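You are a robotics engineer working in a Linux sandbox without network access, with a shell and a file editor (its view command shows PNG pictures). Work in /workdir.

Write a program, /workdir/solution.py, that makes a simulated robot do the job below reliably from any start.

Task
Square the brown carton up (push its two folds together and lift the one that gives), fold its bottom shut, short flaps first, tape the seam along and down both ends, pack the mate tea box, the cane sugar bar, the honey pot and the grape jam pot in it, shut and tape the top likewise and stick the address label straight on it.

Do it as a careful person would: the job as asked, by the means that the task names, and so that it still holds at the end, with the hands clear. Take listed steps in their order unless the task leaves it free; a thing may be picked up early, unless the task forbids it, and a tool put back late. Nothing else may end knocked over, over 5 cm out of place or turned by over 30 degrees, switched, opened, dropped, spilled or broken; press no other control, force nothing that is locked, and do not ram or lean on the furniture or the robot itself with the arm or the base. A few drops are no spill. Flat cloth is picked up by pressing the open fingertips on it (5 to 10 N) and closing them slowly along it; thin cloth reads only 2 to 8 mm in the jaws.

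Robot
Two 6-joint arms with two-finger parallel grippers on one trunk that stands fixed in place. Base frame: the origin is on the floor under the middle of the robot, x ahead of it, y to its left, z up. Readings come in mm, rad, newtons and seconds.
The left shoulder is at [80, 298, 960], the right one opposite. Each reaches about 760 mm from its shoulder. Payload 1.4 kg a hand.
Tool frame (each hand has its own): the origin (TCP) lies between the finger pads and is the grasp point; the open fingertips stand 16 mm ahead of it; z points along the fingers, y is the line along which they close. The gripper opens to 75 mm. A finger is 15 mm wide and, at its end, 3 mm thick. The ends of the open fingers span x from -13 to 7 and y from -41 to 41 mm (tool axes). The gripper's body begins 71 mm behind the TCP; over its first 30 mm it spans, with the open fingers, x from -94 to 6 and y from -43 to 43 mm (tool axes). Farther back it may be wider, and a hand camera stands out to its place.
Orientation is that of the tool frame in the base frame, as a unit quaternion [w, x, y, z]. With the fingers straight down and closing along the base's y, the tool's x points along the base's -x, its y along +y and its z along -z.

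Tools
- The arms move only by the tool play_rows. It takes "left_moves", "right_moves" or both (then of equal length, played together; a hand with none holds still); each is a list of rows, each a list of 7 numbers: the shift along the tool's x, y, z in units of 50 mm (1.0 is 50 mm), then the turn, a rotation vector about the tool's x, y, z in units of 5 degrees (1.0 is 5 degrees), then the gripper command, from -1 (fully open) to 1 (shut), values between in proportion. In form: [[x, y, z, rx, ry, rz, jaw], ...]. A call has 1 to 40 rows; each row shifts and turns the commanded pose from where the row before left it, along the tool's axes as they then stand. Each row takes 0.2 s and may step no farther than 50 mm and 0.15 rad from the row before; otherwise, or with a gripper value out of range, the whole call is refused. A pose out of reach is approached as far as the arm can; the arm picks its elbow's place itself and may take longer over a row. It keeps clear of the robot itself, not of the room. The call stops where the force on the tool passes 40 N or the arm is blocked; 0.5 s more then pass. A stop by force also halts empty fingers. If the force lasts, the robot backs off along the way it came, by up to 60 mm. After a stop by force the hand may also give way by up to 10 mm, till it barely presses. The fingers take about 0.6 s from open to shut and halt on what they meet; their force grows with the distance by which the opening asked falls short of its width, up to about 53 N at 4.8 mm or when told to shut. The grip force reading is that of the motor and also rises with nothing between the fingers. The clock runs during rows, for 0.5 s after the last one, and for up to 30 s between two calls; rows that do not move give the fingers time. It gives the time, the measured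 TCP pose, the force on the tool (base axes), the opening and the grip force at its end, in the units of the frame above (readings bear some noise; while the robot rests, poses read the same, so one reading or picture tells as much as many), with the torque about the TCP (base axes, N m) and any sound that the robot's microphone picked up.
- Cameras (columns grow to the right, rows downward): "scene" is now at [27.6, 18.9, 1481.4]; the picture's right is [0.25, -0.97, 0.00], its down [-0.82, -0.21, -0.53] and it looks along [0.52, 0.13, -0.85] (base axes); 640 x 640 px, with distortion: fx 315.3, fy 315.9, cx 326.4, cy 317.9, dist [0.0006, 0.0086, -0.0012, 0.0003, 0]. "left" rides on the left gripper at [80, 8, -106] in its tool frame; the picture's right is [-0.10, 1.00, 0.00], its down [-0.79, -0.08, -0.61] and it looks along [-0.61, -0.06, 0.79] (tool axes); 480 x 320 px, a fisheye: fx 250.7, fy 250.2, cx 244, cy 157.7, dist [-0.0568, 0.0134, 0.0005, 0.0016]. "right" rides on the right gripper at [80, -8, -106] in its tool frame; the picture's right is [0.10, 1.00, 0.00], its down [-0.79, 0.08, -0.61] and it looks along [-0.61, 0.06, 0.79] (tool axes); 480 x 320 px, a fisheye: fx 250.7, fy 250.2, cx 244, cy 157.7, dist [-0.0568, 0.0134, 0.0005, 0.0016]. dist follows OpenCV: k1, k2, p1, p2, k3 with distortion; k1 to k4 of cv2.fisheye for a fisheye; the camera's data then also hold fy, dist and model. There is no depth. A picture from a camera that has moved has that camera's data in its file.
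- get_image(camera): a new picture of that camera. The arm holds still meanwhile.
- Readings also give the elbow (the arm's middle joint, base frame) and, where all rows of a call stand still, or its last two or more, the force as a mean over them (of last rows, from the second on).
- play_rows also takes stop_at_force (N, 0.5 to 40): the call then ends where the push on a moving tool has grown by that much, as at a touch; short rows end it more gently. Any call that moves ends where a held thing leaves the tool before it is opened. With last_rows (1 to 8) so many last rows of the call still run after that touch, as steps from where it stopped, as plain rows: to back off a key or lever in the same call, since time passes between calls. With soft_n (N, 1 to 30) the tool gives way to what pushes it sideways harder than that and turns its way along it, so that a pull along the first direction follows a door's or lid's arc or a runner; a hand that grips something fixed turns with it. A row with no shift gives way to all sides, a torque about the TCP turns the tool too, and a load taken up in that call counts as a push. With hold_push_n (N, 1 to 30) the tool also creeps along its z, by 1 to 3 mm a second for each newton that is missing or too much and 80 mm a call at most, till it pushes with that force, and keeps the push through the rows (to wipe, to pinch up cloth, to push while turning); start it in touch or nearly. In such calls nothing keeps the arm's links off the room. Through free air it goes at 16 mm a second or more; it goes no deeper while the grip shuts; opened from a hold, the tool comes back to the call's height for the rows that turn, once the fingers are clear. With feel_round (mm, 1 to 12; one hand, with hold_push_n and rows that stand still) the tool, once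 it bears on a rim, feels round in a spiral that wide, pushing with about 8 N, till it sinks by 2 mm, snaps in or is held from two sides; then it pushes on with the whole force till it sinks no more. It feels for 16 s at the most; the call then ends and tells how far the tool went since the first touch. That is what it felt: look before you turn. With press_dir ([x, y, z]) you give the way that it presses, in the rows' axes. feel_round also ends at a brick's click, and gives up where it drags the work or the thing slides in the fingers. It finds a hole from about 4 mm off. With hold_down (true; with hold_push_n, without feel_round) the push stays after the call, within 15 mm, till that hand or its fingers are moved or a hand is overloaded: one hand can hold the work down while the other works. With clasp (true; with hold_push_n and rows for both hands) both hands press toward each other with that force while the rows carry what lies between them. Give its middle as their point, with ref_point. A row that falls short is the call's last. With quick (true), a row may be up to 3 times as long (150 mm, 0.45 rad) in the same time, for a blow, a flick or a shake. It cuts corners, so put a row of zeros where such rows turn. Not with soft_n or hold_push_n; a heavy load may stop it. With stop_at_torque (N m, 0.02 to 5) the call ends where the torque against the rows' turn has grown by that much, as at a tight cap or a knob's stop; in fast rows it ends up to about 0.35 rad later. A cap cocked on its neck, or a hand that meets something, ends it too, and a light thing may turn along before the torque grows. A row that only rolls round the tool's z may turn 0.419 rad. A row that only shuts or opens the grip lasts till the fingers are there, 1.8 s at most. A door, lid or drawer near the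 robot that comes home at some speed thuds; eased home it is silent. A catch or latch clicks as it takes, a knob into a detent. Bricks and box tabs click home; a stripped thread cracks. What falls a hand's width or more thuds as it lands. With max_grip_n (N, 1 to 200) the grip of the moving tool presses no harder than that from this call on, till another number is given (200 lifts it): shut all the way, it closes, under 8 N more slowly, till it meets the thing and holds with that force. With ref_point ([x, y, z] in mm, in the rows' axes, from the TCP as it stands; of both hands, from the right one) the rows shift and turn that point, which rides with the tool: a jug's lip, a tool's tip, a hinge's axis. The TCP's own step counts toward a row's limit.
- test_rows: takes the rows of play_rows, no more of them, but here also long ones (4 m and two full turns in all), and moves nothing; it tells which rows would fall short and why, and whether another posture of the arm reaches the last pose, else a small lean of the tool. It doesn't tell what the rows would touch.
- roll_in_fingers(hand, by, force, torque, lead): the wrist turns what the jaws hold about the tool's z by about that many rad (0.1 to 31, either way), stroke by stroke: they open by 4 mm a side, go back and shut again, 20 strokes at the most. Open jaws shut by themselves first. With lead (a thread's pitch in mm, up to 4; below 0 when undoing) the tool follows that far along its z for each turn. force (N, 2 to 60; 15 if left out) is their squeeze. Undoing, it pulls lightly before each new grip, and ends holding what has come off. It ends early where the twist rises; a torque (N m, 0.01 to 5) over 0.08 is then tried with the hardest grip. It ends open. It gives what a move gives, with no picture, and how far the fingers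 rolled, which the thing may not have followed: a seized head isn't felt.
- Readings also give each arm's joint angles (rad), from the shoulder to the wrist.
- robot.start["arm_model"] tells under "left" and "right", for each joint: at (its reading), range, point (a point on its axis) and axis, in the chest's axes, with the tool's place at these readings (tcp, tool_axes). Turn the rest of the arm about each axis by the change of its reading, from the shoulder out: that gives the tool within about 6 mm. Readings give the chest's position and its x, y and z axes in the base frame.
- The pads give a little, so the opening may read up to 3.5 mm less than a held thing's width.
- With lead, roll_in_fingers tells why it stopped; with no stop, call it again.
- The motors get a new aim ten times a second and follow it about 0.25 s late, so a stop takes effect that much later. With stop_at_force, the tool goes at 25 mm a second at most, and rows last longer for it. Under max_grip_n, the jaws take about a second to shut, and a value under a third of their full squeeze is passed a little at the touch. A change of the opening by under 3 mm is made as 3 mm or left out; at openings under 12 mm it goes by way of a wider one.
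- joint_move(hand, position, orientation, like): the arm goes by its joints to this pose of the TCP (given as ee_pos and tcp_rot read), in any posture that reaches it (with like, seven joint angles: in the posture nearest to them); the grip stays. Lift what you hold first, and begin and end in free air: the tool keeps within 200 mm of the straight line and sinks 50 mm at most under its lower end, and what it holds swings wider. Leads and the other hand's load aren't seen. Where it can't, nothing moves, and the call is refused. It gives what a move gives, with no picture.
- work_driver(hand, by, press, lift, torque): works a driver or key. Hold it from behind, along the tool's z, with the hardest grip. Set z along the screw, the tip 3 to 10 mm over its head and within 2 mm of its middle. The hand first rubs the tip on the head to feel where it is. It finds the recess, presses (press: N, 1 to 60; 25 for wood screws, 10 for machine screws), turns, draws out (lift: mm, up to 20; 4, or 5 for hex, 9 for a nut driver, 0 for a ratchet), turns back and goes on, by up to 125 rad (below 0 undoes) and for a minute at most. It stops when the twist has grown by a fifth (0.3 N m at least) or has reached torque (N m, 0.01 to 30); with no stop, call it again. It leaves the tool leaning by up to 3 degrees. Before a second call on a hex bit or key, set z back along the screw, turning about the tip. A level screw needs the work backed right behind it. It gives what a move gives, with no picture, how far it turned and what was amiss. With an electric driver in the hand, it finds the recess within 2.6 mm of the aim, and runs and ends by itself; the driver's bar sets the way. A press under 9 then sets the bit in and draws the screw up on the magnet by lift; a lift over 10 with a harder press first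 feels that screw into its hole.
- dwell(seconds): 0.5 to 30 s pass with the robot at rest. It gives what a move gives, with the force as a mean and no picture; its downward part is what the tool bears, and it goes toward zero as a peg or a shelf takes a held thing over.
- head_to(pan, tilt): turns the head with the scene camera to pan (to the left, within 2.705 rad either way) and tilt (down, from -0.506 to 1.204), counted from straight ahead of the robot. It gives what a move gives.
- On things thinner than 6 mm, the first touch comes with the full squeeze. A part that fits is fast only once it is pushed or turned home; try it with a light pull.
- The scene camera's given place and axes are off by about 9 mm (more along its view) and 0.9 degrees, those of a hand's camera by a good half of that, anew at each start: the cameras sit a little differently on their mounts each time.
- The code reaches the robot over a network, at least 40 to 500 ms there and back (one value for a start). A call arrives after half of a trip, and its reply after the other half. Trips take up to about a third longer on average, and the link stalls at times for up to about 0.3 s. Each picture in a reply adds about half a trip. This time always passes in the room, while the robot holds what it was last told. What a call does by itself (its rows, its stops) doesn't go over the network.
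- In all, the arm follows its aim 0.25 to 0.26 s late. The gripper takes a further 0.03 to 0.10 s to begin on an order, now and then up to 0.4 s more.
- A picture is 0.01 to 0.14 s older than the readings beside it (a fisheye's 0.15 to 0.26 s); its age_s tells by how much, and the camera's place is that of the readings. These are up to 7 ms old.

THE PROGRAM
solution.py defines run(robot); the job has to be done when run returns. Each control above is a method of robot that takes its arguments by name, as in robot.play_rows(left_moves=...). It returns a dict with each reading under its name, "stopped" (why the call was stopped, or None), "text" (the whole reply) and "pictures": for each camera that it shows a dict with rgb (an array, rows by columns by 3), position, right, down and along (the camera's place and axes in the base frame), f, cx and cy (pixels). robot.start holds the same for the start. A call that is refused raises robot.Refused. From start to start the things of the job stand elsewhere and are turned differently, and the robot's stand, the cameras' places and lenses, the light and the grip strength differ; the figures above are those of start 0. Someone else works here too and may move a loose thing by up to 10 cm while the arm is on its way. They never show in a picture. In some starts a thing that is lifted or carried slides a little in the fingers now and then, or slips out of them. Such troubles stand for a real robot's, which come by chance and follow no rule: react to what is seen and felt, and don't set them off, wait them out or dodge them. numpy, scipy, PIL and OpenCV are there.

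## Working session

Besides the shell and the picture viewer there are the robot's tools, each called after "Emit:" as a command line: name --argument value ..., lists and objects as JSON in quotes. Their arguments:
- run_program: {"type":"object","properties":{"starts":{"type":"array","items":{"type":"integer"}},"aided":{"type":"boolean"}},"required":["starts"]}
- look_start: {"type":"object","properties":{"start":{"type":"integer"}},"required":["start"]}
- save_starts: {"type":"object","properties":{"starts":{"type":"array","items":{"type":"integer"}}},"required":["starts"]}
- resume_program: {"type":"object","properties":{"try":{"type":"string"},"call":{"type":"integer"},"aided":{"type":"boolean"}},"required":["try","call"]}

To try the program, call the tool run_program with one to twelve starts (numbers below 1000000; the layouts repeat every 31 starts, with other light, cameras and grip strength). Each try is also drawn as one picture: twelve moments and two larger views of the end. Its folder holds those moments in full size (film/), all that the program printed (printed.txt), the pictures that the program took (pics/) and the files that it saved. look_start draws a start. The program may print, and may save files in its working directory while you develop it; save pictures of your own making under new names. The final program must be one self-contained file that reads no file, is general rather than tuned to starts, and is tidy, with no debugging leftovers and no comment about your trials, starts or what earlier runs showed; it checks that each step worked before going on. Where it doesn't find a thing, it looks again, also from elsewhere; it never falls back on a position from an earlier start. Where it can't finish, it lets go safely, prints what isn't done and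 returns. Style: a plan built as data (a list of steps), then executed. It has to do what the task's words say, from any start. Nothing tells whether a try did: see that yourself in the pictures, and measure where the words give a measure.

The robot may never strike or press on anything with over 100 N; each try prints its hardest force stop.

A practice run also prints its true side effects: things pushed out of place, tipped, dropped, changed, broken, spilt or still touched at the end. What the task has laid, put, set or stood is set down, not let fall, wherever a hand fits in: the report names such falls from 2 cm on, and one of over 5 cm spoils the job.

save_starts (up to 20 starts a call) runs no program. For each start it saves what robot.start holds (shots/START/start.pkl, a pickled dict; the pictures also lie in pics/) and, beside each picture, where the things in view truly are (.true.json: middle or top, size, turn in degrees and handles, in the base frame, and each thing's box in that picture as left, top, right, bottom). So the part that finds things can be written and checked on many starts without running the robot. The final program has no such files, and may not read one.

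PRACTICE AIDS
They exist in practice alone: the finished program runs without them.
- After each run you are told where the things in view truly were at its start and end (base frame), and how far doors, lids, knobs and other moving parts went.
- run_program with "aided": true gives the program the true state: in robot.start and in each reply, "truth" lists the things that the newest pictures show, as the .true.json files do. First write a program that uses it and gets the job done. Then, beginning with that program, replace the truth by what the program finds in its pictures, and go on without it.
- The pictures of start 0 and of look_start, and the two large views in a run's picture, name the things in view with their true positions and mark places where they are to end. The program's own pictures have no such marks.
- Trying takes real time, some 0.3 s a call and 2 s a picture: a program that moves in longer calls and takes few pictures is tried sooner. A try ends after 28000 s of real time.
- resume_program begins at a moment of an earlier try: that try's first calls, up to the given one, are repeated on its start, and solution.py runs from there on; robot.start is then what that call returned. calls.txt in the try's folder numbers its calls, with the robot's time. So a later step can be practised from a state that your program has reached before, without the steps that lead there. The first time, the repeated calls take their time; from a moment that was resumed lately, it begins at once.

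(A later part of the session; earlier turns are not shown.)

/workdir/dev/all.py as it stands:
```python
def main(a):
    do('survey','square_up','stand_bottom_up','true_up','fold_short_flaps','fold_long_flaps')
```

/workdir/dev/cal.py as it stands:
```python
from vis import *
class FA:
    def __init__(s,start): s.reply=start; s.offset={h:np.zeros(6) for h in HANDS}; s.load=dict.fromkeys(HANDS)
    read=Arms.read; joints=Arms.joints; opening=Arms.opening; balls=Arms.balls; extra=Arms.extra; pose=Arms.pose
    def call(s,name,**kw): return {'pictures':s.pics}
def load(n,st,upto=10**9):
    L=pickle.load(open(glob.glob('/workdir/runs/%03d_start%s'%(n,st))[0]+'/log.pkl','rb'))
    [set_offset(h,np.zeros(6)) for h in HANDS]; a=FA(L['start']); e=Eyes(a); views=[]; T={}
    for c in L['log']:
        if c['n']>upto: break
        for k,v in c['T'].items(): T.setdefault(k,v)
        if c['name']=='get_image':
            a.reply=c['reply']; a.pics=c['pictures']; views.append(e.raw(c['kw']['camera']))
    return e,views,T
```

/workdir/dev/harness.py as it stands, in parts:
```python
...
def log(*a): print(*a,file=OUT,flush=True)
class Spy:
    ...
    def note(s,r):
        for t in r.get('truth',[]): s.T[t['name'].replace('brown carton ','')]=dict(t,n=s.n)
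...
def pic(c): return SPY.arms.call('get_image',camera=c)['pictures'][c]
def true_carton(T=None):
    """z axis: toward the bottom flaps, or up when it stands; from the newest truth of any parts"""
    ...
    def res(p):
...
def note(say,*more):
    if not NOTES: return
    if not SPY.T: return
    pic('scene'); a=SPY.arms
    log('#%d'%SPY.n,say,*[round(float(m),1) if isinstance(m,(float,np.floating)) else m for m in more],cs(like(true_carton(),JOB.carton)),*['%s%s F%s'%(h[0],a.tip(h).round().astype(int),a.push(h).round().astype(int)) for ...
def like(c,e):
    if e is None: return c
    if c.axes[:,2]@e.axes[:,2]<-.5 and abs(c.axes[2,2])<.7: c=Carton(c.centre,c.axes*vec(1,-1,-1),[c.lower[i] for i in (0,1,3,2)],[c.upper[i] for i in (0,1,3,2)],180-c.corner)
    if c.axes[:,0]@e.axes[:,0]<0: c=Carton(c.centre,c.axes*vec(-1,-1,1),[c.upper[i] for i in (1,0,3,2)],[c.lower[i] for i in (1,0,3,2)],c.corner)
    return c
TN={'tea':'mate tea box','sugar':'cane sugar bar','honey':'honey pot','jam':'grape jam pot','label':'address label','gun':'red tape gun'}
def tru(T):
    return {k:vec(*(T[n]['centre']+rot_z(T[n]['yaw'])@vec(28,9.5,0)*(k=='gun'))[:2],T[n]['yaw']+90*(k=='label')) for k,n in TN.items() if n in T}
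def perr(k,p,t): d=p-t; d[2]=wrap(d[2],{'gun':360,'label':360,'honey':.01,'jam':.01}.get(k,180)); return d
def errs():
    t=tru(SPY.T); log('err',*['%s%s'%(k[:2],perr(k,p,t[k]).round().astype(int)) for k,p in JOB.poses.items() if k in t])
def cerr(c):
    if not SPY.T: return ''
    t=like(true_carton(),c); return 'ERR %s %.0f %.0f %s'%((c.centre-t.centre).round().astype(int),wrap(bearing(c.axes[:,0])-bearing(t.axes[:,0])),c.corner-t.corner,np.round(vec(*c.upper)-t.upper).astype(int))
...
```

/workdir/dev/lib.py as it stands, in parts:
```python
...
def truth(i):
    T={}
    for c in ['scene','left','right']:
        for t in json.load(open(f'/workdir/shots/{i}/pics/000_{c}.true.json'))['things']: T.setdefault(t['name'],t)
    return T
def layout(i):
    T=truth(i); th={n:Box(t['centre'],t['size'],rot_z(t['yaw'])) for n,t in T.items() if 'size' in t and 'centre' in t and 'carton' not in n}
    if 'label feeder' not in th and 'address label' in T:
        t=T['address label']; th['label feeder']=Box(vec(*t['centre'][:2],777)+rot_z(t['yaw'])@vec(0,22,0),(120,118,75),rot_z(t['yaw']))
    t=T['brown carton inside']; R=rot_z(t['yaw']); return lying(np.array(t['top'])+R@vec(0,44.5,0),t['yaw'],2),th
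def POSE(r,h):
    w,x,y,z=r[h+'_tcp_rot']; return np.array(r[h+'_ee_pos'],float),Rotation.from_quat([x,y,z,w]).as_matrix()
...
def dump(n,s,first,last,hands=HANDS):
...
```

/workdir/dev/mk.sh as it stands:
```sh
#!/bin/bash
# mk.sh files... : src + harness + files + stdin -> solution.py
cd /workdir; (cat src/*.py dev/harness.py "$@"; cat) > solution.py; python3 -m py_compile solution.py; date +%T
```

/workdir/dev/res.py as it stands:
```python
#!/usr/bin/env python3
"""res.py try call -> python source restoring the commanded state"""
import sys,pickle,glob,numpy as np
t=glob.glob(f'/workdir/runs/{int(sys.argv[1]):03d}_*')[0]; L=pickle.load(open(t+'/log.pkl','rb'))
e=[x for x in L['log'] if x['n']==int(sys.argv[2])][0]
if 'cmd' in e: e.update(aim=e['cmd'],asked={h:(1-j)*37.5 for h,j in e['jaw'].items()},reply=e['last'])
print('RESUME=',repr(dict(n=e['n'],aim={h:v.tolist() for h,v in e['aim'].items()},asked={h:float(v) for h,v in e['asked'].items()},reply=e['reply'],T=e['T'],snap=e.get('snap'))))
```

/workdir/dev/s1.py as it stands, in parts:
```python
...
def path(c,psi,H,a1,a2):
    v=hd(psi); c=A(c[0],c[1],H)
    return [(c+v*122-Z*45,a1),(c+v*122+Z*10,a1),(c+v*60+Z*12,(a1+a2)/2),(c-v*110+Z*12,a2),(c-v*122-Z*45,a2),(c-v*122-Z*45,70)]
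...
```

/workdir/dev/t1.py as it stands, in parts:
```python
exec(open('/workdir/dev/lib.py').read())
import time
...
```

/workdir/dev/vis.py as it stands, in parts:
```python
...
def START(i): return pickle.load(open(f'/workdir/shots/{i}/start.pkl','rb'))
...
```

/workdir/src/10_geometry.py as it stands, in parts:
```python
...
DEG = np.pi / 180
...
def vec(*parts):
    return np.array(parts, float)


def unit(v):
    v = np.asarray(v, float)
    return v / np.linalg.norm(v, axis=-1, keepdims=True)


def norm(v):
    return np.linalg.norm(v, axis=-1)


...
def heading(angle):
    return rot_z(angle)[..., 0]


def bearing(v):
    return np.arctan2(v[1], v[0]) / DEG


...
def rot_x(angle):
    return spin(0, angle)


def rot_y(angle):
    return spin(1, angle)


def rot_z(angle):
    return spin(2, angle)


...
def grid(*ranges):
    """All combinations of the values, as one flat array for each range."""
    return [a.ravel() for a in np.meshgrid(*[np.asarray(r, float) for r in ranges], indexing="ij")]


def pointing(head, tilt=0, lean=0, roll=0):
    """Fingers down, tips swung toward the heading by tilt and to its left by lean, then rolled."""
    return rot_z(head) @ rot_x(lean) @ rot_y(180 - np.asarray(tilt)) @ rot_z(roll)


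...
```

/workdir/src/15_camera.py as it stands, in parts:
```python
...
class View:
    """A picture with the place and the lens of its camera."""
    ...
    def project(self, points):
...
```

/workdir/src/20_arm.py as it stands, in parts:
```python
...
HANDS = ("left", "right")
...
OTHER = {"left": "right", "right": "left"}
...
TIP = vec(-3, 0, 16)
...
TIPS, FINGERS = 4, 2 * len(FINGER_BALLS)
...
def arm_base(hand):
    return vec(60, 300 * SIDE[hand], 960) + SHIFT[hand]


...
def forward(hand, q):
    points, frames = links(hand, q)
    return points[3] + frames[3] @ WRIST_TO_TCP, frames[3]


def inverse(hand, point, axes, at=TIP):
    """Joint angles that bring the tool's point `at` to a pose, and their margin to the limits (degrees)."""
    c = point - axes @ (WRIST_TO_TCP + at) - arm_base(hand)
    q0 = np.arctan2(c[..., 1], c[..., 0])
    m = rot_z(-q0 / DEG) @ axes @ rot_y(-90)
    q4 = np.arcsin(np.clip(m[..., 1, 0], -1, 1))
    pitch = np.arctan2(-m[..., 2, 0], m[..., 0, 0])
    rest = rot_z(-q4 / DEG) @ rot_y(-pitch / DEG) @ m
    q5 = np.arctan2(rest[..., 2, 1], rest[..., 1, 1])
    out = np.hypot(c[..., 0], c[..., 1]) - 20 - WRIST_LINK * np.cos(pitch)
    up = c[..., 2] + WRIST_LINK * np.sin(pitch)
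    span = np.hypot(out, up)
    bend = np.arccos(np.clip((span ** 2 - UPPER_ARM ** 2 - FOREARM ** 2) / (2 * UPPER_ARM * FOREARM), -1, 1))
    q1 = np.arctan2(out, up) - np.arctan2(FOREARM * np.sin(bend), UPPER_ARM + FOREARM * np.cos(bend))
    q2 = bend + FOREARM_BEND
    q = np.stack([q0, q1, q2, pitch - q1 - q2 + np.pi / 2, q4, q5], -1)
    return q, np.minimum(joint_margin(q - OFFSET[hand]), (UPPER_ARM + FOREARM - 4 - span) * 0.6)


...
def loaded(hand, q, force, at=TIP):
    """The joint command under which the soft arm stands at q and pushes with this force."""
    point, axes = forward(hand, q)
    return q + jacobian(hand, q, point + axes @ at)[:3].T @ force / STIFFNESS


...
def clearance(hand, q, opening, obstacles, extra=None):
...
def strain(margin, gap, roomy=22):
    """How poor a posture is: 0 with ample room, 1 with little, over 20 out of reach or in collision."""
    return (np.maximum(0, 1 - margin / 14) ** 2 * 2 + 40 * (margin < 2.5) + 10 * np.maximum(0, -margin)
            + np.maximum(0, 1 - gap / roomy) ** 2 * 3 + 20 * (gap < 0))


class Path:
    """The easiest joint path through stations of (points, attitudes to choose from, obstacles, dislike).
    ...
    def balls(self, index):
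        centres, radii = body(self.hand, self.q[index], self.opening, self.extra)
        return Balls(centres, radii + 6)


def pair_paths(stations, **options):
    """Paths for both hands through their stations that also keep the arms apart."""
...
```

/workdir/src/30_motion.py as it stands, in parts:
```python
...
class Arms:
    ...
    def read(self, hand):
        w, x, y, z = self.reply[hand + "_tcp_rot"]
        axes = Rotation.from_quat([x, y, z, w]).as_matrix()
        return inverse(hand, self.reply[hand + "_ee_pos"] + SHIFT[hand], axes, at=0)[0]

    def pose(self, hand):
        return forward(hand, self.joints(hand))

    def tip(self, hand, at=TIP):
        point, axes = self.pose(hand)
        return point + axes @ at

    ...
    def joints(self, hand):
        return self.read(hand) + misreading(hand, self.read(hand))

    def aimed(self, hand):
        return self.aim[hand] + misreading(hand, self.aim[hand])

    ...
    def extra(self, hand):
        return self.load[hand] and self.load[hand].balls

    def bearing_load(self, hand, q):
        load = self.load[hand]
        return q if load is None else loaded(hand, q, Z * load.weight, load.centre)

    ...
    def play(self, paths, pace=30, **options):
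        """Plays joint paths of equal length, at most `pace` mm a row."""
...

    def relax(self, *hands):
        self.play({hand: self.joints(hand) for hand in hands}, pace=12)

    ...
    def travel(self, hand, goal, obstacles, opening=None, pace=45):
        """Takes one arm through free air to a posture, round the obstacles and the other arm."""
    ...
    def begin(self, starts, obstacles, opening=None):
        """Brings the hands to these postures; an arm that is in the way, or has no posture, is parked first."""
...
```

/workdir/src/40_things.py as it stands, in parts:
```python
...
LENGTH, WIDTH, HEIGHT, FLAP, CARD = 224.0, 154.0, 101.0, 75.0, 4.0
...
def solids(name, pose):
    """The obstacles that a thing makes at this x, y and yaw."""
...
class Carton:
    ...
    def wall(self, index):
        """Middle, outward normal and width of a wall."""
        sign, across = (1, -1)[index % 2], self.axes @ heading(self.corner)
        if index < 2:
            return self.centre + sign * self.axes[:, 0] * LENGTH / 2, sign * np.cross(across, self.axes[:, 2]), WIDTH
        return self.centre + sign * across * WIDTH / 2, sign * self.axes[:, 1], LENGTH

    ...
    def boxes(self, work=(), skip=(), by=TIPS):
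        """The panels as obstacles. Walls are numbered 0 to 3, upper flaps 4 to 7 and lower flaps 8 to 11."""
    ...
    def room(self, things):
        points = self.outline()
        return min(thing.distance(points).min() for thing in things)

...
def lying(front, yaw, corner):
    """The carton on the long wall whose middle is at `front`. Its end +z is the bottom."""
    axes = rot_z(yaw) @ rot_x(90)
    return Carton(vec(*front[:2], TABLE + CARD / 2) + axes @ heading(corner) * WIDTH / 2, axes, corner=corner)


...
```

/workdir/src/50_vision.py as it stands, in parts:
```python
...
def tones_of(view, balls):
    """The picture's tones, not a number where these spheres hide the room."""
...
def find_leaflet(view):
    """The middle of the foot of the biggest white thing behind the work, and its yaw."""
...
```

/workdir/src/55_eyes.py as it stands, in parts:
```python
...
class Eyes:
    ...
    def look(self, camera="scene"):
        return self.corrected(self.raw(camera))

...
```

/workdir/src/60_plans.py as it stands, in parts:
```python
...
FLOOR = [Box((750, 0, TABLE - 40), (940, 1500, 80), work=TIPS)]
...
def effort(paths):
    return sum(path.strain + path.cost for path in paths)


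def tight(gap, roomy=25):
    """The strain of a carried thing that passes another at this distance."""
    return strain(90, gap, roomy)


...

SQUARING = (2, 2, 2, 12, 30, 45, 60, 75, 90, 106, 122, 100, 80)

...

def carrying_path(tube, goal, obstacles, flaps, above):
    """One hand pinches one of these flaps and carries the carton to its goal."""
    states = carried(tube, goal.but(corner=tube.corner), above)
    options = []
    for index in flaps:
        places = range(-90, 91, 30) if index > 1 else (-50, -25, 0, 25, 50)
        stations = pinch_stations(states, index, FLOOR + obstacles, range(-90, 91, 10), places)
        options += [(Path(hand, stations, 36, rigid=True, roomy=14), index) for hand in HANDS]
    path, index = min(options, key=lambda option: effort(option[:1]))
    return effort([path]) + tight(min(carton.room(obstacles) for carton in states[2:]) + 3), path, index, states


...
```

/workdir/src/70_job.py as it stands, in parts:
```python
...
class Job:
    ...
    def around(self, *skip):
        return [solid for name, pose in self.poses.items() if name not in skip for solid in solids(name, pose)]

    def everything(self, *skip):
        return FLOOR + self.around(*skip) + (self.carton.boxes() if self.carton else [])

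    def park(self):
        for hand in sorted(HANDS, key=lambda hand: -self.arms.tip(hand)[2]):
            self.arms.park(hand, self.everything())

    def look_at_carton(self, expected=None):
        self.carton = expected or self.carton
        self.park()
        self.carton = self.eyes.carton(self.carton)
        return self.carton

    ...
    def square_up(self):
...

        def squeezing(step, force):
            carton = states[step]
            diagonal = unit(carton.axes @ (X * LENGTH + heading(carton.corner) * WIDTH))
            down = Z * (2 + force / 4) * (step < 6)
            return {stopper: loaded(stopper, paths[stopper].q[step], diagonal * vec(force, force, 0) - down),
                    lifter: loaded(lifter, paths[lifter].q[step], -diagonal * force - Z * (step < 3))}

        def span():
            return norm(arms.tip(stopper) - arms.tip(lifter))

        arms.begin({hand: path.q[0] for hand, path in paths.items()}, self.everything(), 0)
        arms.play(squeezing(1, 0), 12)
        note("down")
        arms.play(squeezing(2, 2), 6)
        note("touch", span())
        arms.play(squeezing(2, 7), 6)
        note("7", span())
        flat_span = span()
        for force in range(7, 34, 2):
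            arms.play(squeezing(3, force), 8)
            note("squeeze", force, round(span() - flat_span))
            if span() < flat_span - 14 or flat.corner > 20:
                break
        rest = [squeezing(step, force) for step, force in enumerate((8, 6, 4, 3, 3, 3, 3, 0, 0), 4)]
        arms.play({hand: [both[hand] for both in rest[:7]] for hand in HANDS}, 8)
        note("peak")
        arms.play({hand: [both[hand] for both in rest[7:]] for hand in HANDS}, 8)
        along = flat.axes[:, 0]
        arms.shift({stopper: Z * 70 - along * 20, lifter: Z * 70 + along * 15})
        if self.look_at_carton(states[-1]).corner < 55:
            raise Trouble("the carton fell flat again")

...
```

```bash
cd /workdir; python3 - <<'EOF'
def sub(f,a,b,n=1):
    s=open(f).read(); assert s.count(a)>=1,(f,a); open(f,'w').write(s.replace(a,b,n))
sub('src/30_motion.py','''    def relax(self, *hands):''','''    def settle(self, goals, within=1.5, at=TIP):
        """Friction leaves a soft arm off its aim; this aims beyond until the point `at` is where the postures put it."""
        for _ in range(4):
            ways = {hand: place_of(hand, q, at) - self.tip(hand, at) for hand, q in goals.items()}
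            if max(map(norm, ways.values())) < within:
                break
            self.play({hand: self.unloaded(hand, self.aimed(hand)) + np.clip(q - self.joints(hand), -0.04, 0.04) * 0.8
                       for hand, q in goals.items()}, 8)

    def unloaded(self, hand, q):
        return 2 * q - self.bearing_load(hand, q)

    def relax(self, *hands):''')
sub('src/20_arm.py','''def inverse(hand''','''def place_of(hand, q, at=TIP):
    point, axes = forward(hand, q)
    return point + axes @ at


def inverse(hand''')
sub('dev/res.py',"t=glob.glob(f'/workdir/runs/{int(sys.argv[1]):03d}_*')[0]","n,*st=sys.argv[1].split('_'); t=glob.glob(f'/workdir/runs/{int(n):03d}_'+('start'+st[0]+'*' if st else '*'))[0]")
EOF
cat > dev/sq.py <<'EOF'
def main(a):
    def trial(stilt,ltilt,lz,up,sz=0,roll=(90,270),off=0):
        flat=JOB.look_at_carton(JOB.carton); yaw=bearing(flat.axes[:,0]); along=flat.axes[:,0]; front=flat.wall(3)[0]; th=FLOOR+JOB.around()
        lean,rl=grid(range(-30,31,10),roll); dis=abs(lean)/20
        p1=vec(*front[:2],742+sz)-along*113+flat.axes[:,2]*off; p2=vec(*front[:2],lz)+along*263+flat.axes[:,2]*off; p3=p1+rot_z(yaw)@rot_y(-np.degrees(up/370))@rot_z(-yaw)@(p2-p1)
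        L=Path('left',[(p,pointing(yaw,stilt,lean,rl),th,dis) for p in (p1-along*15+Z*70,p1-along*15,p1)],rigid=True)
        R=Path('right',[(p,pointing(yaw+180,ltilt,lean,rl),th,dis) for p in (p2+along*12+Z*70,p2+along*12,p2,p3)],rigid=True)
        a.begin({'left':L.q[0],'right':R.q[0]},JOB.everything(),0)
        a.play({'left':L.q[1],'right':R.q[1]},12); a.settle({'right':R.q[1]}); d=a.aimed('right')-R.q[1]
        a.play({'left':loaded('left',L.q[2],along*2-Z*2*(sz==0)),'right':loaded('right',R.q[2]+d,-along*1)},6)
        a.play({'left':loaded('left',L.q[2],along*6-Z*3*(sz==0)),'right':loaded('right',R.q[2]+d,-along*6)},6); z=a.tip('left')[2],a.tip('right')[2]
        u=unit(p3-p1); sp=[]
        for f in range(7,32,2):
            a.play({'left':loaded('left',L.q[2],along*f-Z*(2+f/5)*(sz==0)),'right':loaded('right',R.q[3],-u*f)},10); sp.append(norm(a.tip('left')-a.tip('right')))
            if len(sp)>1 and sp[-2]-sp[-1]>3.2: break
        pic('scene'); log('#%d'%SPY.n,(stilt,ltilt,lz,up,sz,roll[0],off),'strain %.0f %.0f z %.0f %.0f'%(L.strain,R.strain,*z),'f',f,np.diff(sp)[-3:],'corner %.0f'%like(true_carton(),flat).corner)
        a.play({'left':loaded('left',L.q[2],along*3-Z),'right':loaded('right',R.q[3],-u*3)},10)
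        a.play({'left':L.q[2],'right':R.q[2]},8); a.play({'left':L.q[1],'right':R.q[1]},12); a.play({'left':L.q[0],'right':R.q[0]},20)
        top=[inverse('right',vec(*front[:2],z)+along*90,pointing(bearing(front-arm_base('right')),10))[0] for z in (850,750)]
        a.play({'right':[top[0],top[1],loaded('right',top[1],-Z*8),top[0]]},15)
    for c in CONF: trial(*c)
EOF
python3 dev/res.py 61_8 31 > dev/_r.py; dev/mk.sh dev/_r.py dev/sq.py <<'EOF'
CONF=[(40,30,749,55),(40,5,749,55),(40,30,752,55),(40,30,745,55),(10,30,749,55),(10,5,744,55),(40,30,749,55,0,(0,180)),(40,30,749,100)]
EOF
```

```text
09:16:30
```

Emit:
resume_program --try "061_start8" --call 31 --aided true

```text
start 8: the program ran to its end; ended at 386 s after 144 calls; force stops 0; side effects: none; picture: runs/062_start8/film.png
truly, at the start (base frame, mm): brown carton middle [480.0, -55.0, 742.0], turned -90.0 degrees; mate tea box middle [357.0, 211.0, 761.0], turned 78.0 degrees; brown carton inside top [435.0, -55.0, 818.0], turned -90.0 degrees; cane sugar bar middle [467.0, 302.0, 758.0], turned -64.0 degrees; honey pot middle [345.0, -399.0, 763.0], turned 40.0 degrees; grape jam pot middle [521.0, -390.0, 763.0], turned 67.0 degrees; address label middle [565.0, 160.0, 815.0], turned -90.0 degrees; brown carton back bottom flap middle [391.0, -205.0, 751.0], turned to 0.0 degrees (shut 90.0, open 0.0); brown carton back wall middle [480.0, -205.0, 751.0], turned to 178.0 degrees (shut 90.0, open 0.0); brown carton front bottom flap middle [391.0, -55.0, 742.0], turned to 0.0 degrees (shut 90.0, open 0.0); brown carton left bottom flap middle [395.0, -20.0, 748.0], turned to 0.0 degrees (shut 90.0, open 0.0); brown carton back top flap middle [569.0, -205.0, 751.0],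 turned to 0.0 degrees (shut 90.0, open 0.0); brown carton left wall middle [480.0, -20.0, 748.0], turned to 2.0 degrees (shut 90.0, open 0.0); brown carton front top flap middle [569.0, -55.0, 742.0], turned to 0.0 degrees (shut 90.0, open 0.0); brown carton left top flap middle [565.0, -20.0, 748.0], turned to 0.0 degrees (shut 90.0, open 0.0); red tape gun middle [503.0, -516.0, 769.0], turned 2.0 degrees
truly, at the end (base frame, mm): brown carton middle [461.0, 8.0, 742.0], turned -102.0 degrees; mate tea box middle [357.0, 211.0, 761.0], turned 78.0 degrees; brown carton inside top [418.0, 17.0, 818.0], turned -102.0 degrees; cane sugar bar middle [466.0, 303.0, 758.0], turned -66.0 degrees; grape jam pot middle [520.0, -392.0, 763.0], turned 68.0 degrees; address label middle [565.0, 161.0, 815.0], turned -91.0 degrees; brown carton back wall middle [429.0, -139.0, 753.0], turned to 177.1 degrees (shut 90.0, open 0.0); brown carton left wall middle [469.0, 42.0, 749.0], turned to 2.9 degrees (shut 90.0, open 0.0); label feeder middle [591.0, 161.0, 777.0], turned -91.0 degrees; brown carton left bottom flap middle [386.0, 60.0, 749.0], turned to 0.1 degrees (shut 90.0, open 0.0); brown carton back bottom flap middle [343.0, -120.0, 753.0], turned to 0.2 degrees (shut 90.0, open 0.0); brown carton back top flap middle [516.0, -158.0, 753.0], turned to 0.2 degrees (shut 90.0, open 0.0); brown carton left top flap middle [552.0, 24.0, 749.0], turned to 0.2 degrees (shut 90.0, open 0.0); brown carton front bottom flap middle [375.0, 27.0, 742.0], turned to 0.0 degrees (shut 90.0, open 0.0); brown carton front top flap middle [548.0, -11.0, 742.0], turned to 0.1 degrees (shut 90.0, open 0.0); leaflet middle [839.0, -190.0, 873.0], turned -90.0 degrees
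truly, parts that move: brown carton back bottom flap turns from 90 (shut) to 0 (open) degrees: 0 at the start, 0 to 0.2 on the way, 0.2 at the end; brown carton back wall turns from 90 (shut) to 0 (open) degrees: 178 at the start, 153 to 178 on the way, 177.1 at the end; brown carton front bottom flap turns from 90 (shut) to 0 (open) degrees: 0 at the start, 0 to 0 on the way, 0 at the end; brown carton left bottom flap turns from 90 (shut) to 0 (open) degrees: 0 at the start, 0 to 0.1 on the way, 0.1 at the end; brown carton back top flap turns from 90 (shut) to 0 (open) degrees: 0 at the start, 0 to 0.2 on the way, 0.2 at the end; brown carton left wall turns from 90 (shut) to 0 (open) degrees: 2 at the start, 2 to 27 on the way, 2.9 at the end; brown carton front top flap turns from 90 (shut) to 0 (open) degrees: 0 at the start, 0 to 0.2 on the way, 0.1 at the end; brown carton left top flap turns from 90 (shut) to 0 (open) degrees: 0 at the start, 0 to 0.7 on the way, 0.2 at the end
```

```bash
cd /workdir; cat > dev/o.sh <<'EOF'
#!/bin/bash
# o.sh [nruns] [lines] [grep]
cd /workdir; for P in $(ls -dt runs/* | head -n ${1:-1} | sort); do echo "--- $P"; grep -v '^found' $P/out.txt | grep -E "${3:-.}" | sed -E 's/ L\[[^]]*\]//; s/ +/ /g; s/\[ /[/g' | cut -c1-${W:-170} | tail -n ${2:-60}; done
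EOF
dev/o.sh
```

```text
--- runs/062_start8
#32 LOOK 0.97 C[482 -134 742] yaw -90 up [-57 0 0] corner 2 U[0 0 0 0] ERR [2 -4 -5] 1 0 [0 0 0 0]
#44 (40, 30, 749, 55, 0, 90, 0) strain 27 3 z 762 748 f 9 [-15.6] corner 2
#52 LOOK 0.97 C[480 -109 742] yaw -91 up [-57 1 0] corner 2 U[0 0 0 0] ERR [1 -4 -5] 1 0 [0 0 0 0]
#61 (40, 5, 749, 55, 0, 90, 0) strain 27 0 z 764 748 f 9 [-18.] corner 2
#69 LOOK 0.97 C[480 -83 742] yaw -91 up [-57 1 0] corner 2 U[0 0 0 0] ERR [1 -3 -4] 1 0 [0 0 0 0]
#79 (40, 30, 752, 55, 0, 90, 0) strain 27 0 z 781 748 f 9 [-10.4] corner 2
#87 LOOK 0.97 C[479 -83 742] yaw -92 up [-57 2 0] corner 2 U[-1 0 0 -1] ERR [1 -2 -4] 1 0 [-1 0 0 -1]
#96 (40, 30, 745, 55, 0, 90, 0) strain 27 1 z 780 744 f 9 [-9.6] corner 2
#104 LOOK 0.97 C[478 -81 742] yaw -92 up [-57 2 0] corner 2 U[-1 0 0 -1] ERR [-2 -2 -5] 1 0 [-1 0 0 -1]
#116 (10, 30, 749, 55, 0, 90, 0) strain 1 0 z 742 748 f 17 [-1.3 -1.7 -10.2] corner 27
#124 LOOK 0.97 C[482 -82 744] yaw -91 up [-57 1 0] corner 2 U[-1 0 0 -1] ERR [2 -3 -4] 1 -1 [-1 0 0 -1]
#133 (10, 5, 744, 55, 0, 90, 0) strain 2 0 z 742 742 f 9 [-3.7] corner 24
#141 LOOK 0.97 C[482 -82 744] yaw -91 up [-57 1 0] corner 2 U[-1 1 1 -1] ERR [3 -3 -4] 1 -1 [-1 0 0 -1]
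#153 (40, 30, 749, 55, 0, 0, 0) strain 25 0 z 763 748 f 9 [-4.9] corner 24
#162 LOOK 0.96 C[450 -71 745] yaw -100 up [-56 10 0] corner 3 U[-1 1 1 -1] ERR [-1 -2 -2] 1 -0 [-1 1 1 -1]
#170 (40, 30, 749, 100, 0, 90, 0) strain 29 0 z 781 751 f 9 [-14.9] corner 22
```

```bash
cd /workdir; python3 - <<'EOF'
f='src/60_plans.py'
s=open(f).read(); a=s.index('SQUARING = '); b=s.index('def carrying_path')
s=s[:a]+'''SQUARING = (2, 2, 2, 24, 45, 62, 76, 90, 106, 122, 100, 80)


def squaring_paths(flat, obstacles, slide, stopper):
    """One hand stops the first fold while the other lifts the second; half open, the carton slides on by `slide`."""
    front, along, yaw = flat.wall(3)[0], flat.axes[:, 0], bearing(flat.axes[:, 0])
    corners = np.maximum(SQUARING, flat.corner)
    peaks = np.maximum.accumulate(corners)
    states = [lying(front + along * slide * max(0, peak - 62) / 60, yaw, corner) for peak, corner in zip(peaks, corners)]
    lean, roll, more = grid(range(-45, 46, 15), (90, 270), (-20, -10, 0, 10))
    dislike = abs(lean) / 100 + abs(more) / 20
    options = []
    for offset in (0, -30, 30):
        stations = {hand: [] for hand in HANDS}
        for step, (carton, peak) in enumerate(zip(states, peaks)):
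            gap, high = {0: (12, 75), 1: (12, 0), len(states) - 1: (20, 12)}.get(step, (0, 0))
            aside, raised = carton.axes[:, 2] * offset + Z * high, min(1, carton.corner / 90) ** 2
            first = carton.wall(3)[0] - along * (LENGTH / 2 + gap + 3) + aside + Z * 14 * (peak > 50)
            second = carton.wall(0)[0] + carton.axes @ heading(carton.corner) * (WIDTH / 2 - 28 * raised) + aside + Z
            second += along * (gap + max(0, 28 * raised * np.cos(carton.corner * DEG)))
            panels = lying(carton.wall(3)[0], yaw, min(carton.corner, 102)).boxes(work=range(12), by=FINGERS)
            stations[stopper].append((first, pointing(yaw, np.clip(peak - 58, 12, 50) + more, lean, roll),
                                      FLOOR + obstacles + panels, dislike))
            stations[OTHER[stopper]].append((second, pointing(yaw + 180, 30 - carton.corner / 12 + more, lean, roll),
                                             FLOOR + obstacles + carton.boxes(work=range(12), by=FINGERS), dislike))
        paths = pair_paths(stations, roomy=14)
        options.append((effort(paths.values()) + abs(offset) / 100, paths))
    cost, paths = min(options, key=lambda option: option[0])
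    return cost + tight(min(carton.room(obstacles) for carton in states[4:]) + 3), paths, states


'''+s[b:]
open(f,'w').write(s)
f='dev/lib.py'
s=open(f).read(); a=s.index('def layout'); b=s.index('def POSE')
s=s[:a]+'''TN={'tea':'mate tea box','sugar':'cane sugar bar','honey':'honey pot','jam':'grape jam pot','label':'address label','gun':'red tape gun'}
def layout(i):
    """flat carton, poses"""
    T=truth(i); P={k:vec(*(T[n]['centre']+rot_z(T[n]['yaw'])@vec(32,9.5,0)*(k=='gun'))[:2],T[n]['yaw']+90*(k=='label')) for k,n in TN.items() if n in T}
    P.update({k:vec(*v) for k,v in json.load(open('/workdir/dev/extra.json')).get(str(i),{}).items() if k not in P})
    t=T['brown carton inside']; R=rot_z(t['yaw']); return lying(np.array(t['top'])+R@vec(0,44.5,0),t['yaw'],2),P
def around(P,*skip): return [s for k,p in P.items() if k not in skip for s in solids(k,p)]
'''+s[b:]
open(f,'w').write(s)
EOF
cd dev; echo '{}' > extra.json; cat > t.py <<'EOF'
from cal import *
X={}
for i in range(31):
    f,P=layout(i); v=View(START(i)['pictures']['scene']); v.tones=tones_of(v,[]); X[i]={'leaflet':find_leaflet(v).round().tolist()}
    T=truth(i); print(i,[k for k in TN if k not in P],X[i]['leaflet'],T.get('leaflet',{}).get('centre',''),P.get('gun',''),end=' | ' if i%2==0 else '\n')
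    X[i]['gun']=[535,-357 if f.centre[1]>-60 else -507,2]
json.dump(X,open('extra.json','w'))
EOF
OMP_NUM_THREADS=1 python3 t.py
```

```text
0 ['gun'] [877.0, -13.0, -1.0]   | 1 ['gun'] [618.0, -433.0, -8.0]  
2 ['gun'] [635.0, -203.0, -2.0]   | 3 [] [884.0, 15.0, 14.0]  [ 535.6 -355.4    2. ]
4 [] [732.0, -57.0, 19.0]  [ 534.6 -455.4    2. ] | 5 [] [771.0, -312.0, 9.0]  [ 535.6 -505.4    2. ]
6 [] [610.0, -350.0, -3.0]  [ 584.6 -305.4    2. ] | 7 [] [780.0, -37.0, -17.0]  [ 534.6 -455.4    2. ]
8 [] [749.0, -150.0, -0.0]  [ 534.6 -505.4    2. ] | 9 ['gun'] [650.0, -394.0, -17.0]  
10 ['gun'] [657.0, 46.0, 1.0]   | 11 [] [867.0, -129.0, 27.0]  [ 534.6 -455.4    2. ]
12 ['gun'] [827.0, -49.0, 19.0]   | 13 ['gun'] [699.0, -599.0, 34.0]  
14 [] [659.0, -391.0, -20.0]  [ 585.6 -355.4    2. ] | 15 [] [624.0, -195.0, -4.0]  [ 484.6 -355.4    2. ]
16 [] [660.0, -278.0, -13.0]  [ 535.6 -405.4    2. ] | 17 [] [862.0, 46.0, 5.0]  [ 584.6 -305.4    2. ]
18 ['gun'] [609.0, -312.0, -1.0]   | 19 [] [621.0, -379.0, -4.0]  [ 534.6 -355.4    2. ]
20 ['gun'] [719.0, 40.0, 2.0]   | 21 [] [730.0, -81.0, -12.0]  [ 534.6 -455.4    2. ]
22 [] [946.0, -286.0, -2.0]  [ 534.6 -455.4    2. ] | 23 [] [625.0, -345.0, -5.0]  [ 534.6 -305.4    2. ]
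24 ['gun'] [672.0, -284.0, -15.0]   | 25 ['gun'] [661.0, -399.0, -22.0]  
26 ['gun'] [813.0, 45.0, 22.0]   | 27 [] [848.0, -7.0, -6.0]  [ 584.6 -455.4    2. ]
28 ['gun'] [910.0, -21.0, -13.0]   | 29 [] [710.0, -254.0, 5.0]  [ 534.6 -505.4    2. ]
30 ['gun'] [763.0, -104.0, 1.0]   | 
```

```bash
cd /workdir/dev; cat > cache.py <<'EOF'
"""collect gun and leaflet poses of each layout from the runs"""
from lib import *
import os,base64
X=json.load(open('extra.json')) if os.path.exists('seen.json') else {}; seen=json.load(open('seen.json')) if X else []
for d in sorted(glob.glob('/workdir/runs/*')):
    n,st=os.path.basename(d).split('_start'); i=int(st.split('_')[0])%31
    if int(n)<61 or i in seen or not os.path.exists(d+'/log.pkl'): continue
    L=[c for c in pickle.load(open(d+'/log.pkl','rb'))['log'] if c['n']==31 and c['snap']]
    if L:
        P=pickle.loads(base64.b64decode(L[0]['snap']))['poses']; X[str(i)]={k:np.round(P[k]).tolist() for k in('gun','leaflet')}; seen.append(i)
for i in range(31):
    if i not in seen:
        T=truth(i); y=min(T[k]['centre'][1] for k in('honey pot','grape jam pot') if k in T)
        X[str(i)]={'gun':[535,y-130,2],'leaflet':[740,0,0]}
json.dump(X,open('extra.json','w')); json.dump(seen,open('seen.json','w')); print(sorted(seen))
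EOF
python3 cache.py; cat > t.py <<'EOF'
from lib import *
import sys
for i in range(int(sys.argv[1]),31,2):
    f,P=layout(i); th=around(P); t0=time.time()
    r=[squaring_paths(f,th,s,'left') for s in (145,100,50)]
    print(i,'%.0f'%bearing(f.axes[:,0]),vec(*[x[0] for x in r]),end=' | ')
EOF
(OMP_NUM_THREADS=1 python3 t.py 0 > /tmp/a.txt &  OMP_NUM_THREADS=1 python3 t.py 1 > /tmp/b.txt; wait); cat /tmp/a.txt /tmp/b.txt
```

```text
[0, 3, 5, 8]
0 -98 [0.7 0.8 1. ] | 2 -66 [2.5 1.4 3. ] | 4 -122 [36.1 43.4 54. ] | 6 -91 [ 1.3  1.2 26.9] | 8 -90 [1.1 1.2 2.9] | 10 -89 [1.9 1.7 3.7] | 12 -70 [4.6 4.3 4.3] | 14 -77 [1.  1.4 2.4] | 16 -84 [0.8 0.7 0.8] | 18 -99 [1.1 1.5 5.1] | 20 -92 [ 2.6  3.2 29.8] | 22 -119 [ 3.  27.7 32. ] | 24 -94 [0.8 0.6 0.6] | 26 -92 [1.7 1.1 1.7] | 28 -81 [1.1 0.8 0.8] | 30 -84 [0.8 0.7 0.9] | 1 -93 [1.2 1.2 2.6] | 3 -108 [ 1.3  1.4 35.6] | 5 -76 [1.  0.9 0.9] | 7 -88 [0.7 0.8 1.7] | 9 -91 [1.3 1.4 1.4] | 11 -74 [ 4.   4.4 29.6] | 13 5 [1645.4 1547.5 1515.6] | 15 -89 [ 1.5  2.8 36. ] | 17 -73 [2.1 2.1 2.6] | 19 -99 [ 0.8  0.8 28.7] | 21 -80 [1.1 0.7 0.9] | 23 -90 [1.  1.1 2.9] | 25 -108 [2.6 2.6 3.1] | 27 -90 [1.6 0.9 0.7] | 29 -89 [0.9 0.9 1.5] | 
```

```bash
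cd /workdir; python3 - <<'EOF'
f='src/70_job.py'
s=open(f).read(); a=s.index('        def squeezing(step, force):'); b=s.index('        along = flat.axes[:, 0]')
s=s[:a]+'''        def squeezing(step, force):
            carton = states[step]
            diagonal = unit(carton.axes @ (X * LENGTH + heading(carton.corner) * WIDTH))
            down = Z * (2 + force / 4) * (step < 5)
            return {stopper: loaded(stopper, paths[stopper].q[step], diagonal * vec(force, force, 0) - down),
                    lifter: loaded(lifter, paths[lifter].q[step] + trim * (step < 3), -diagonal * force)}

        def gives(force):
            span = norm(arms.tip(stopper) - arms.tip(lifter))
            arms.play(squeezing(3, force), 10)
            log("squeeze", force, round(span - norm(arms.tip(stopper) - arms.tip(lifter)), 1), arms.tip(lifter)[2].round())
            return span - norm(arms.tip(stopper) - arms.tip(lifter)) > 3.5

        arms.begin({hand: path.q[0] for hand, path in paths.items()}, self.everything(), 0)
        arms.play({hand: path.q[1] for hand, path in paths.items()}, 12)
        arms.settle({lifter: paths[lifter].q[1]})
        trim = arms.aimed(lifter) - paths[lifter].q[1]
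        for step, force in ((2, 1), (2, 6), (3, 7)):
            arms.play(squeezing(step, force), 7)
        note("lifted")
        opened = flat.corner > 8 or any(map(gives, range(9, 34, 2)))
        rest = [squeezing(step, force) for step, force in enumerate((6, 4, 3, 3, 3, 3, 0, 0), 4)]
        for both in rest if opened else (squeezing(3, 3), squeezing(2, 0), squeezing(1, 0)):
            arms.play(both, 9)
            note("on")
'''+s[b:]
open(f,'w').write(s)
EOF
dev/mk.sh dev/all.py </dev/null
```

```text
09:25:24
```

Emit:
run_program --starts '[5,3]' --aided true

```text
start 5: the program ran to its end; ended at 117 s after 51 calls; force stops 0; side effects: farm carton is still touched; picture: runs/063_start5/film.png
truly, at the start (base frame, mm): brown carton middle [423.0, -1.0, 742.0], turned -76.0 degrees; mate tea box middle [645.0, 262.0, 761.0], turned -159.0 degrees; brown carton inside top [380.0, -11.0, 818.0], turned -76.0 degrees; cane sugar bar middle [397.0, 318.0, 758.0], turned 39.0 degrees; honey pot middle [362.0, -393.0, 763.0], turned 47.0 degrees; grape jam pot middle [581.0, -316.0, 763.0], turned 133.0 degrees; address label middle [689.0, 104.0, 815.0], turned -81.0 degrees; red tape gun middle [504.0, -516.0, 769.0], turned 2.0 degrees; brown carton right bottom flap middle [385.0, -201.0, 744.0], turned to -0.0 degrees (shut 90.0, open 0.0); brown carton back bottom flap middle [373.0, -167.0, 751.0], turned to 0.0 degrees (shut 90.0, open 0.0); brown carton right wall middle [468.0, -180.0, 744.0], turned to 2.0 degrees (shut 90.0, open 0.0)
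truly, at the end (base frame, mm): brown carton middle [423.0, 2.0, 742.0], turned -76.0 degrees; mate tea box middle [645.0, 262.0, 761.0], turned -159.0 degrees; brown carton inside top [380.0, -8.0, 819.0], turned -76.0 degrees; cane sugar bar middle [397.0, 318.0, 758.0], turned 39.0 degrees; honey pot middle [362.0, -393.0, 763.0], turned 47.0 degrees; grape jam pot middle [581.0, -316.0, 763.0], turned 133.0 degrees; address label middle [689.0, 104.0, 815.0], turned -81.0 degrees; brown carton left wall middle [414.0, 37.0, 748.0], turned to 2.0 degrees (shut 90.0, open 0.0); brown carton right wall middle [468.0, -177.0, 744.0], turned to 2.0 degrees (shut 90.0, open 0.0); brown carton left bottom flap middle [332.0, 16.0, 748.0], turned to 0.1 degrees (shut 90.0, open 0.0); brown carton back wall middle [459.0, -143.0, 751.0], turned to 178.0 degrees (shut 90.0, open 0.0); brown carton right bottom flap middle [385.0, -198.0, 744.0], turned to -0.1 degrees (shut 90.0, open 0.0); brown carton left top flap middle [497.0, 57.0, 748.0], turned to 0.1 degrees (shut 90.0, open 0.0); brown carton right top flap middle [550.0, -156.0, 744.0], turned to -0.1 degrees (shut 90.0, open 0.0); brown carton front bottom flap middle [337.0, -19.0, 742.0], turned to -0.0 degrees (shut 90.0, open 0.0); brown carton back bottom flap middle [373.0, -165.0, 751.0], turned to 0.2 degrees (shut 90.0, open 0.0)
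truly, parts that move: brown carton right bottom flap turns from 90 (shut) to 0 (open) degrees: -0 at the start, -0.1 to -0 on the way, -0.1 at the end; brown carton back bottom flap turns from 90 (shut) to 0 (open) degrees: 0 at the start, 0 to 0.2 on the way, 0.2 at the end; brown carton right wall turns from 90 (shut) to 0 (open) degrees: 2 at the start, 2 to 2 on the way, 2 at the end; brown carton left top flap turns from 90 (shut) to 0 (open) degrees: 0 at the start, 0 to 0.1 on the way, 0.1 at the end; brown carton left wall turns from 90 (shut) to 0 (open) degrees: 2 at the start, 2 to 2.1 on the way, 2 at the end; brown carton front top flap turns from 90 (shut) to 0 (open) degrees: 0 at the start, 0 to 0 on the way, -0 at the end; brown carton left bottom flap turns from 90 (shut) to 0 (open) degrees: 0 at the start, 0 to 0.1 on the way, 0.1 at the end; brown carton front bottom flap turns from 90 (shut) to 0 (open) degrees: 0 at the start, 0 to 0 on the way, -0 at the end
CRASH

start 3: the program ran to its end; ended at 160 s after 64 calls; force stops 0; side effects: none; picture: runs/063_start3/film.png
truly, at the start (base frame, mm): mate tea box middle [409.0, 335.0, 761.0], turned -157.0 degrees; brown carton inside top [445.0, 98.0, 818.0], turned -108.0 degrees; cane sugar bar middle [422.0, 521.0, 758.0], turned -105.0 degrees; honey pot middle [410.0, -232.0, 763.0], turned 86.0 degrees; grape jam pot middle [624.0, -195.0, 763.0], turned -119.0 degrees; address label middle [520.0, 316.0, 815.0], turned -97.0 degrees; brown carton back bottom flap middle [357.0, -31.0, 751.0], turned to 0.0 degrees (shut 90.0, open 0.0); brown carton right bottom flap middle [350.0, -66.0, 744.0], turned to -0.0 degrees (shut 90.0, open 0.0); brown carton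 back wall middle [442.0, -58.0, 751.0], turned to 178.0 degrees (shut 90.0, open 0.0); brown carton front bottom flap middle [402.0, 112.0, 742.0], turned to 0.0 degrees (shut 90.0, open 0.0); brown carton left bottom flap middle [417.0, 144.0, 748.0], turned to 0.0 degrees (shut 90.0, open 0.0); brown carton back top flap middle [527.0, -85.0, 751.0], turned to 0.0 degrees (shut 90.0, open 0.0); brown carton left wall middle [498.0, 118.0, 748.0], turned to 2.0 degrees (shut 90.0, open 0.0); brown carton front top flap middle [572.0, 58.0, 742.0], turned to 0.0 degrees (shut 90.0, open 0.0); brown carton left top flap middle [579.0, 93.0, 748.0], turned to 0.0 degrees (shut 90.0, open 0.0); red tape gun middle [504.0, -366.0, 769.0], turned 2.0 degrees
truly, at the end (base frame, mm): brown carton middle [436.0, -83.0, 742.0], turned -109.0 degrees; mate tea box middle [409.0, 335.0, 761.0], turned -157.0 degrees; brown carton inside top [394.0, -69.0, 818.0], turned -109.0 degrees; cane sugar bar middle [422.0, 521.0, 758.0], turned -105.0 degrees; honey pot middle [410.0, -232.0, 763.0], turned 86.0 degrees; grape jam pot middle [624.0, -195.0, 763.0], turned -119.0 degrees; address label middle [520.0, 316.0, 815.0], turned -97.0 degrees; brown carton left bottom flap middle [388.0, 40.0, 818.0], turned to 0.0 degrees (shut 90.0, open 0.0); brown carton left wall middle [468.0, 13.0, 818.0], turned to 81.3 degrees (shut 90.0, open 0.0); brown carton front bottom flap middle [352.0, -54.0, 742.0], turned to 0.0 degrees (shut 90.0, open 0.0); brown carton back bottom flap middle [345.0, -76.0, 894.0], turned to 0.0 degrees (shut 90.0, open 0.0); brown carton back wall middle [429.0, -104.0, 894.0], turned to 98.7 degrees (shut 90.0, open 0.0); brown carton left top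 flap middle [548.0, -15.0, 818.0], turned to 1.3 degrees (shut 90.0, open 0.0); brown carton right bottom flap middle [316.0, -172.0, 817.0], turned to -0.0 degrees (shut 90.0, open 0.0); brown carton front top flap middle [520.0, -111.0, 742.0], turned to 0.0 degrees (shut 90.0, open 0.0); brown carton right wall middle [397.0, -199.0, 818.0], turned to 81.3 degrees (shut 90.0, open 0.0)
truly, parts that move: brown carton back bottom flap turns from 90 (shut) to 0 (open) degrees: 0 at the start, 0 to 0 on the way, 0 at the end; brown carton right bottom flap turns from 90 (shut) to 0 (open) degrees: -0 at the start, -0 to -0 on the way, -0 at the end; brown carton back wall turns from 90 (shut) to 0 (open) degrees: 178 at the start, 45 to 178 on the way, 98.7 at the end; brown carton front bottom flap turns from 90 (shut) to 0 (open) degrees: 0 at the start, 0 to 0.1 on the way, 0 at the end; brown carton left bottom flap turns from 90 (shut) to 0 (open) degrees: 0 at the start, 0 to 0 on the way, 0 at the end; brown carton back top flap turns from 90 (shut) to 0 (open) degrees: 0 at the start, -1.8 to 0 on the way, -1.2 at the end; brown carton left wall turns from 90 (shut) to 0 (open) degrees: 2 at the start, 2 to 135 on the way, 81.3 at the end; brown carton front top flap turns from 90 (shut) to 0 (open) degrees: 0 at the start, 0 to 0.1 on the way, 0 at the end
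CRASH
```

```bash
cd /workdir; dev/o.sh 2
```

```text
--- runs/063_start3
calibrated 0.5050533522945443
== #31 survey done t=71 cpu 20
#38 lifted C[467 16 772] yaw -106 up [-55 16 0] corner 2 U[0 0 0 0] l[541 182 738] F[-2 -6 -3] r[447 -166 798] F[1 6 1] 
squeeze 9 1.4 800.0
squeeze 11 1.6 801.0
squeeze 13 1.7 801.0
squeeze 15 1.8 802.0
squeeze 17 8.1 806.0
#45 on C[472 33 796] yaw -106 up [-55 16 0] corner 44 U[0 0 0 0] l[541 183 738] F[-1 -4 -3] r[457 -132 846] F[1 4 -2] 
#47 on C[475 50 815] yaw -106 up [-55 15 0] corner 63 U[0 0 0 0] l[539 187 751] F[0 -3 1] r[466 -99 871] F[1 4 -3] 
#49 on C[475 43 819] yaw -107 up [-55 17 0] corner 69 U[0 0 0 0] l[540 170 753] F[-1 -5 0] r[465 -100 877] F[1 3 -3] 
#51 on C[477 36 822] yaw -108 up [-55 17 0] corner 78 U[0 0 0 0] l[539 149 749] F[-2 -7 1] r[468 -95 886] F[2 5 -8] 
#53 on C[467 10 824] yaw -107 up [-55 17 0] corner 112 U[0 0 0 0] l[517 86 753] F[0 -2 1] r[472 -85 886] F[1 2 -7] 
#55 on C[454 -21 817] yaw -109 up [-54 19 0] corner 135 U[0 0 0 0] l[504 52 751] F[0 -3 0] r[464 -93 862] F[1 1 -5] 
#57 on C[447 -52 811] yaw -109 up [-54 18 0] corner 116 U[0 0 0 0] l[507 50 755] F[0 0 0] r[451 -146 867] F[0 -1 0] 
#59 on C[434 -88 818] yaw -109 up [-54 18 0] corner 86 U[0 0 0 0] l[511 67 765] F[0 0 1] r[432 -215 882] F[0 0 1] 
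#63 LOOK 0.97 C[432 -93 818] yaw -108 up [-55 18 0] corner 81 U[-1 0 0 0] ERR [0 0 0] 1 -1 [-1 0 0 0]
== #63 square_up done t=145 cpu 9
#64 SHORT right row 34 (row 34: the arm would meet the robot's body; short by 15.0 mm and 0.052 rad)
CRASH Trouble('an arm was stopped on its way') [('carry', 1403), ('begin', 525), ('travel', 510), ('play', 460)]
--- runs/063_start5
calibrated 0.4500164780289402
== #31 survey done t=70 cpu 15
#39 lifted C[441 -68 774] yaw -76 up [-56 -14 0] corner 2 U[0 0 0 0] l[392 108 741] F[1 -6 -2] r[484 -242 800] F[-2 6 0] 
squeeze 9 1.3 802.0
squeeze 11 1.4 802.0
squeeze 13 1.6 801.0
squeeze 15 1.3 802.0
squeeze 17 0.6 803.0
squeeze 19 1.5 802.0
squeeze 21 1.5 802.0
squeeze 23 1.0 802.0
squeeze 25 1.1 802.0
squeeze 27 0.8 802.0
squeeze 29 1.5 802.0
#51 STOP stopped in row 2 (left hand): the arm was blocked (hand on something outside); the commanded pose is now the measured one
CRASH Trouble('an arm was stopped on its way') [('do', 1597), ('square_up', 1391), ('gives', 1380), ('play', 460)]
```

```bash
cd /workdir; python3 dev/res.py 63_5 31 > dev/_r.py; dev/mk.sh dev/_r.py <<'EOF'
def aim_cam(hand,target,dist,dirs,obs):
    place,att=JOB.eyes.mounts[hand]; best=[]
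    for d in dirs:
        d=unit(vec(*d))
        for off in (0,15,25):
          for r in range(0,360,15):
            u=unit(np.cross(d,Z+X*.01)); C=np.column_stack([u,np.cross(d,u),d])@rot_z(r)@rot_x(-off); R=C@att.T
            q,m=inverse(hand,target-d*dist,R,at=place); best.append((strain(m,clearance(hand,q,75,obs),8)+abs(off-15)/100,q))
    b=min(best,key=lambda b:b[0]); log('cam strain',b[0]); return b[1]
def main(a):
    flat=JOB.carton; yaw=bearing(flat.axes[:,0]); along=flat.axes[:,0]; p1=flat.wall(3)[0]-along*112
    out={}
    for roll in (90,0):
        a.begin({'left':inverse('left',vec(400,60,900),pointing(-90,0,0,roll))[0]},JOB.everything(),0); a.asked['right']=75
        q=aim_cam('right',a.tip('left')+Z*10,110,[(0,1,0),(0.01,1,-.05)],JOB.everything()+[a.balls('left')])
        a.travel('right',q,JOB.everything()); v=JOB.eyes.look('right'); out[roll]=(v.rgb,v.position,v.axes,v.focal,v.middle,v.lens,a.pose('left'))
    a.park('right',JOB.everything())
    t=p1-flat.axes[:,2]*0+Z*2
    q=aim_cam('left',t,150,[along*k+Z*-.9 for k in (.7,1,1.5,2)],JOB.everything()); a.asked['left']=75; a.travel('left',q,JOB.everything()); v=JOB.eyes.look('left'); out['fold']=(v.rgb,v.project(t))
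    pickle.dump(out,open('f.pkl','wb'))
EOF
```

```text
09:30:03
```

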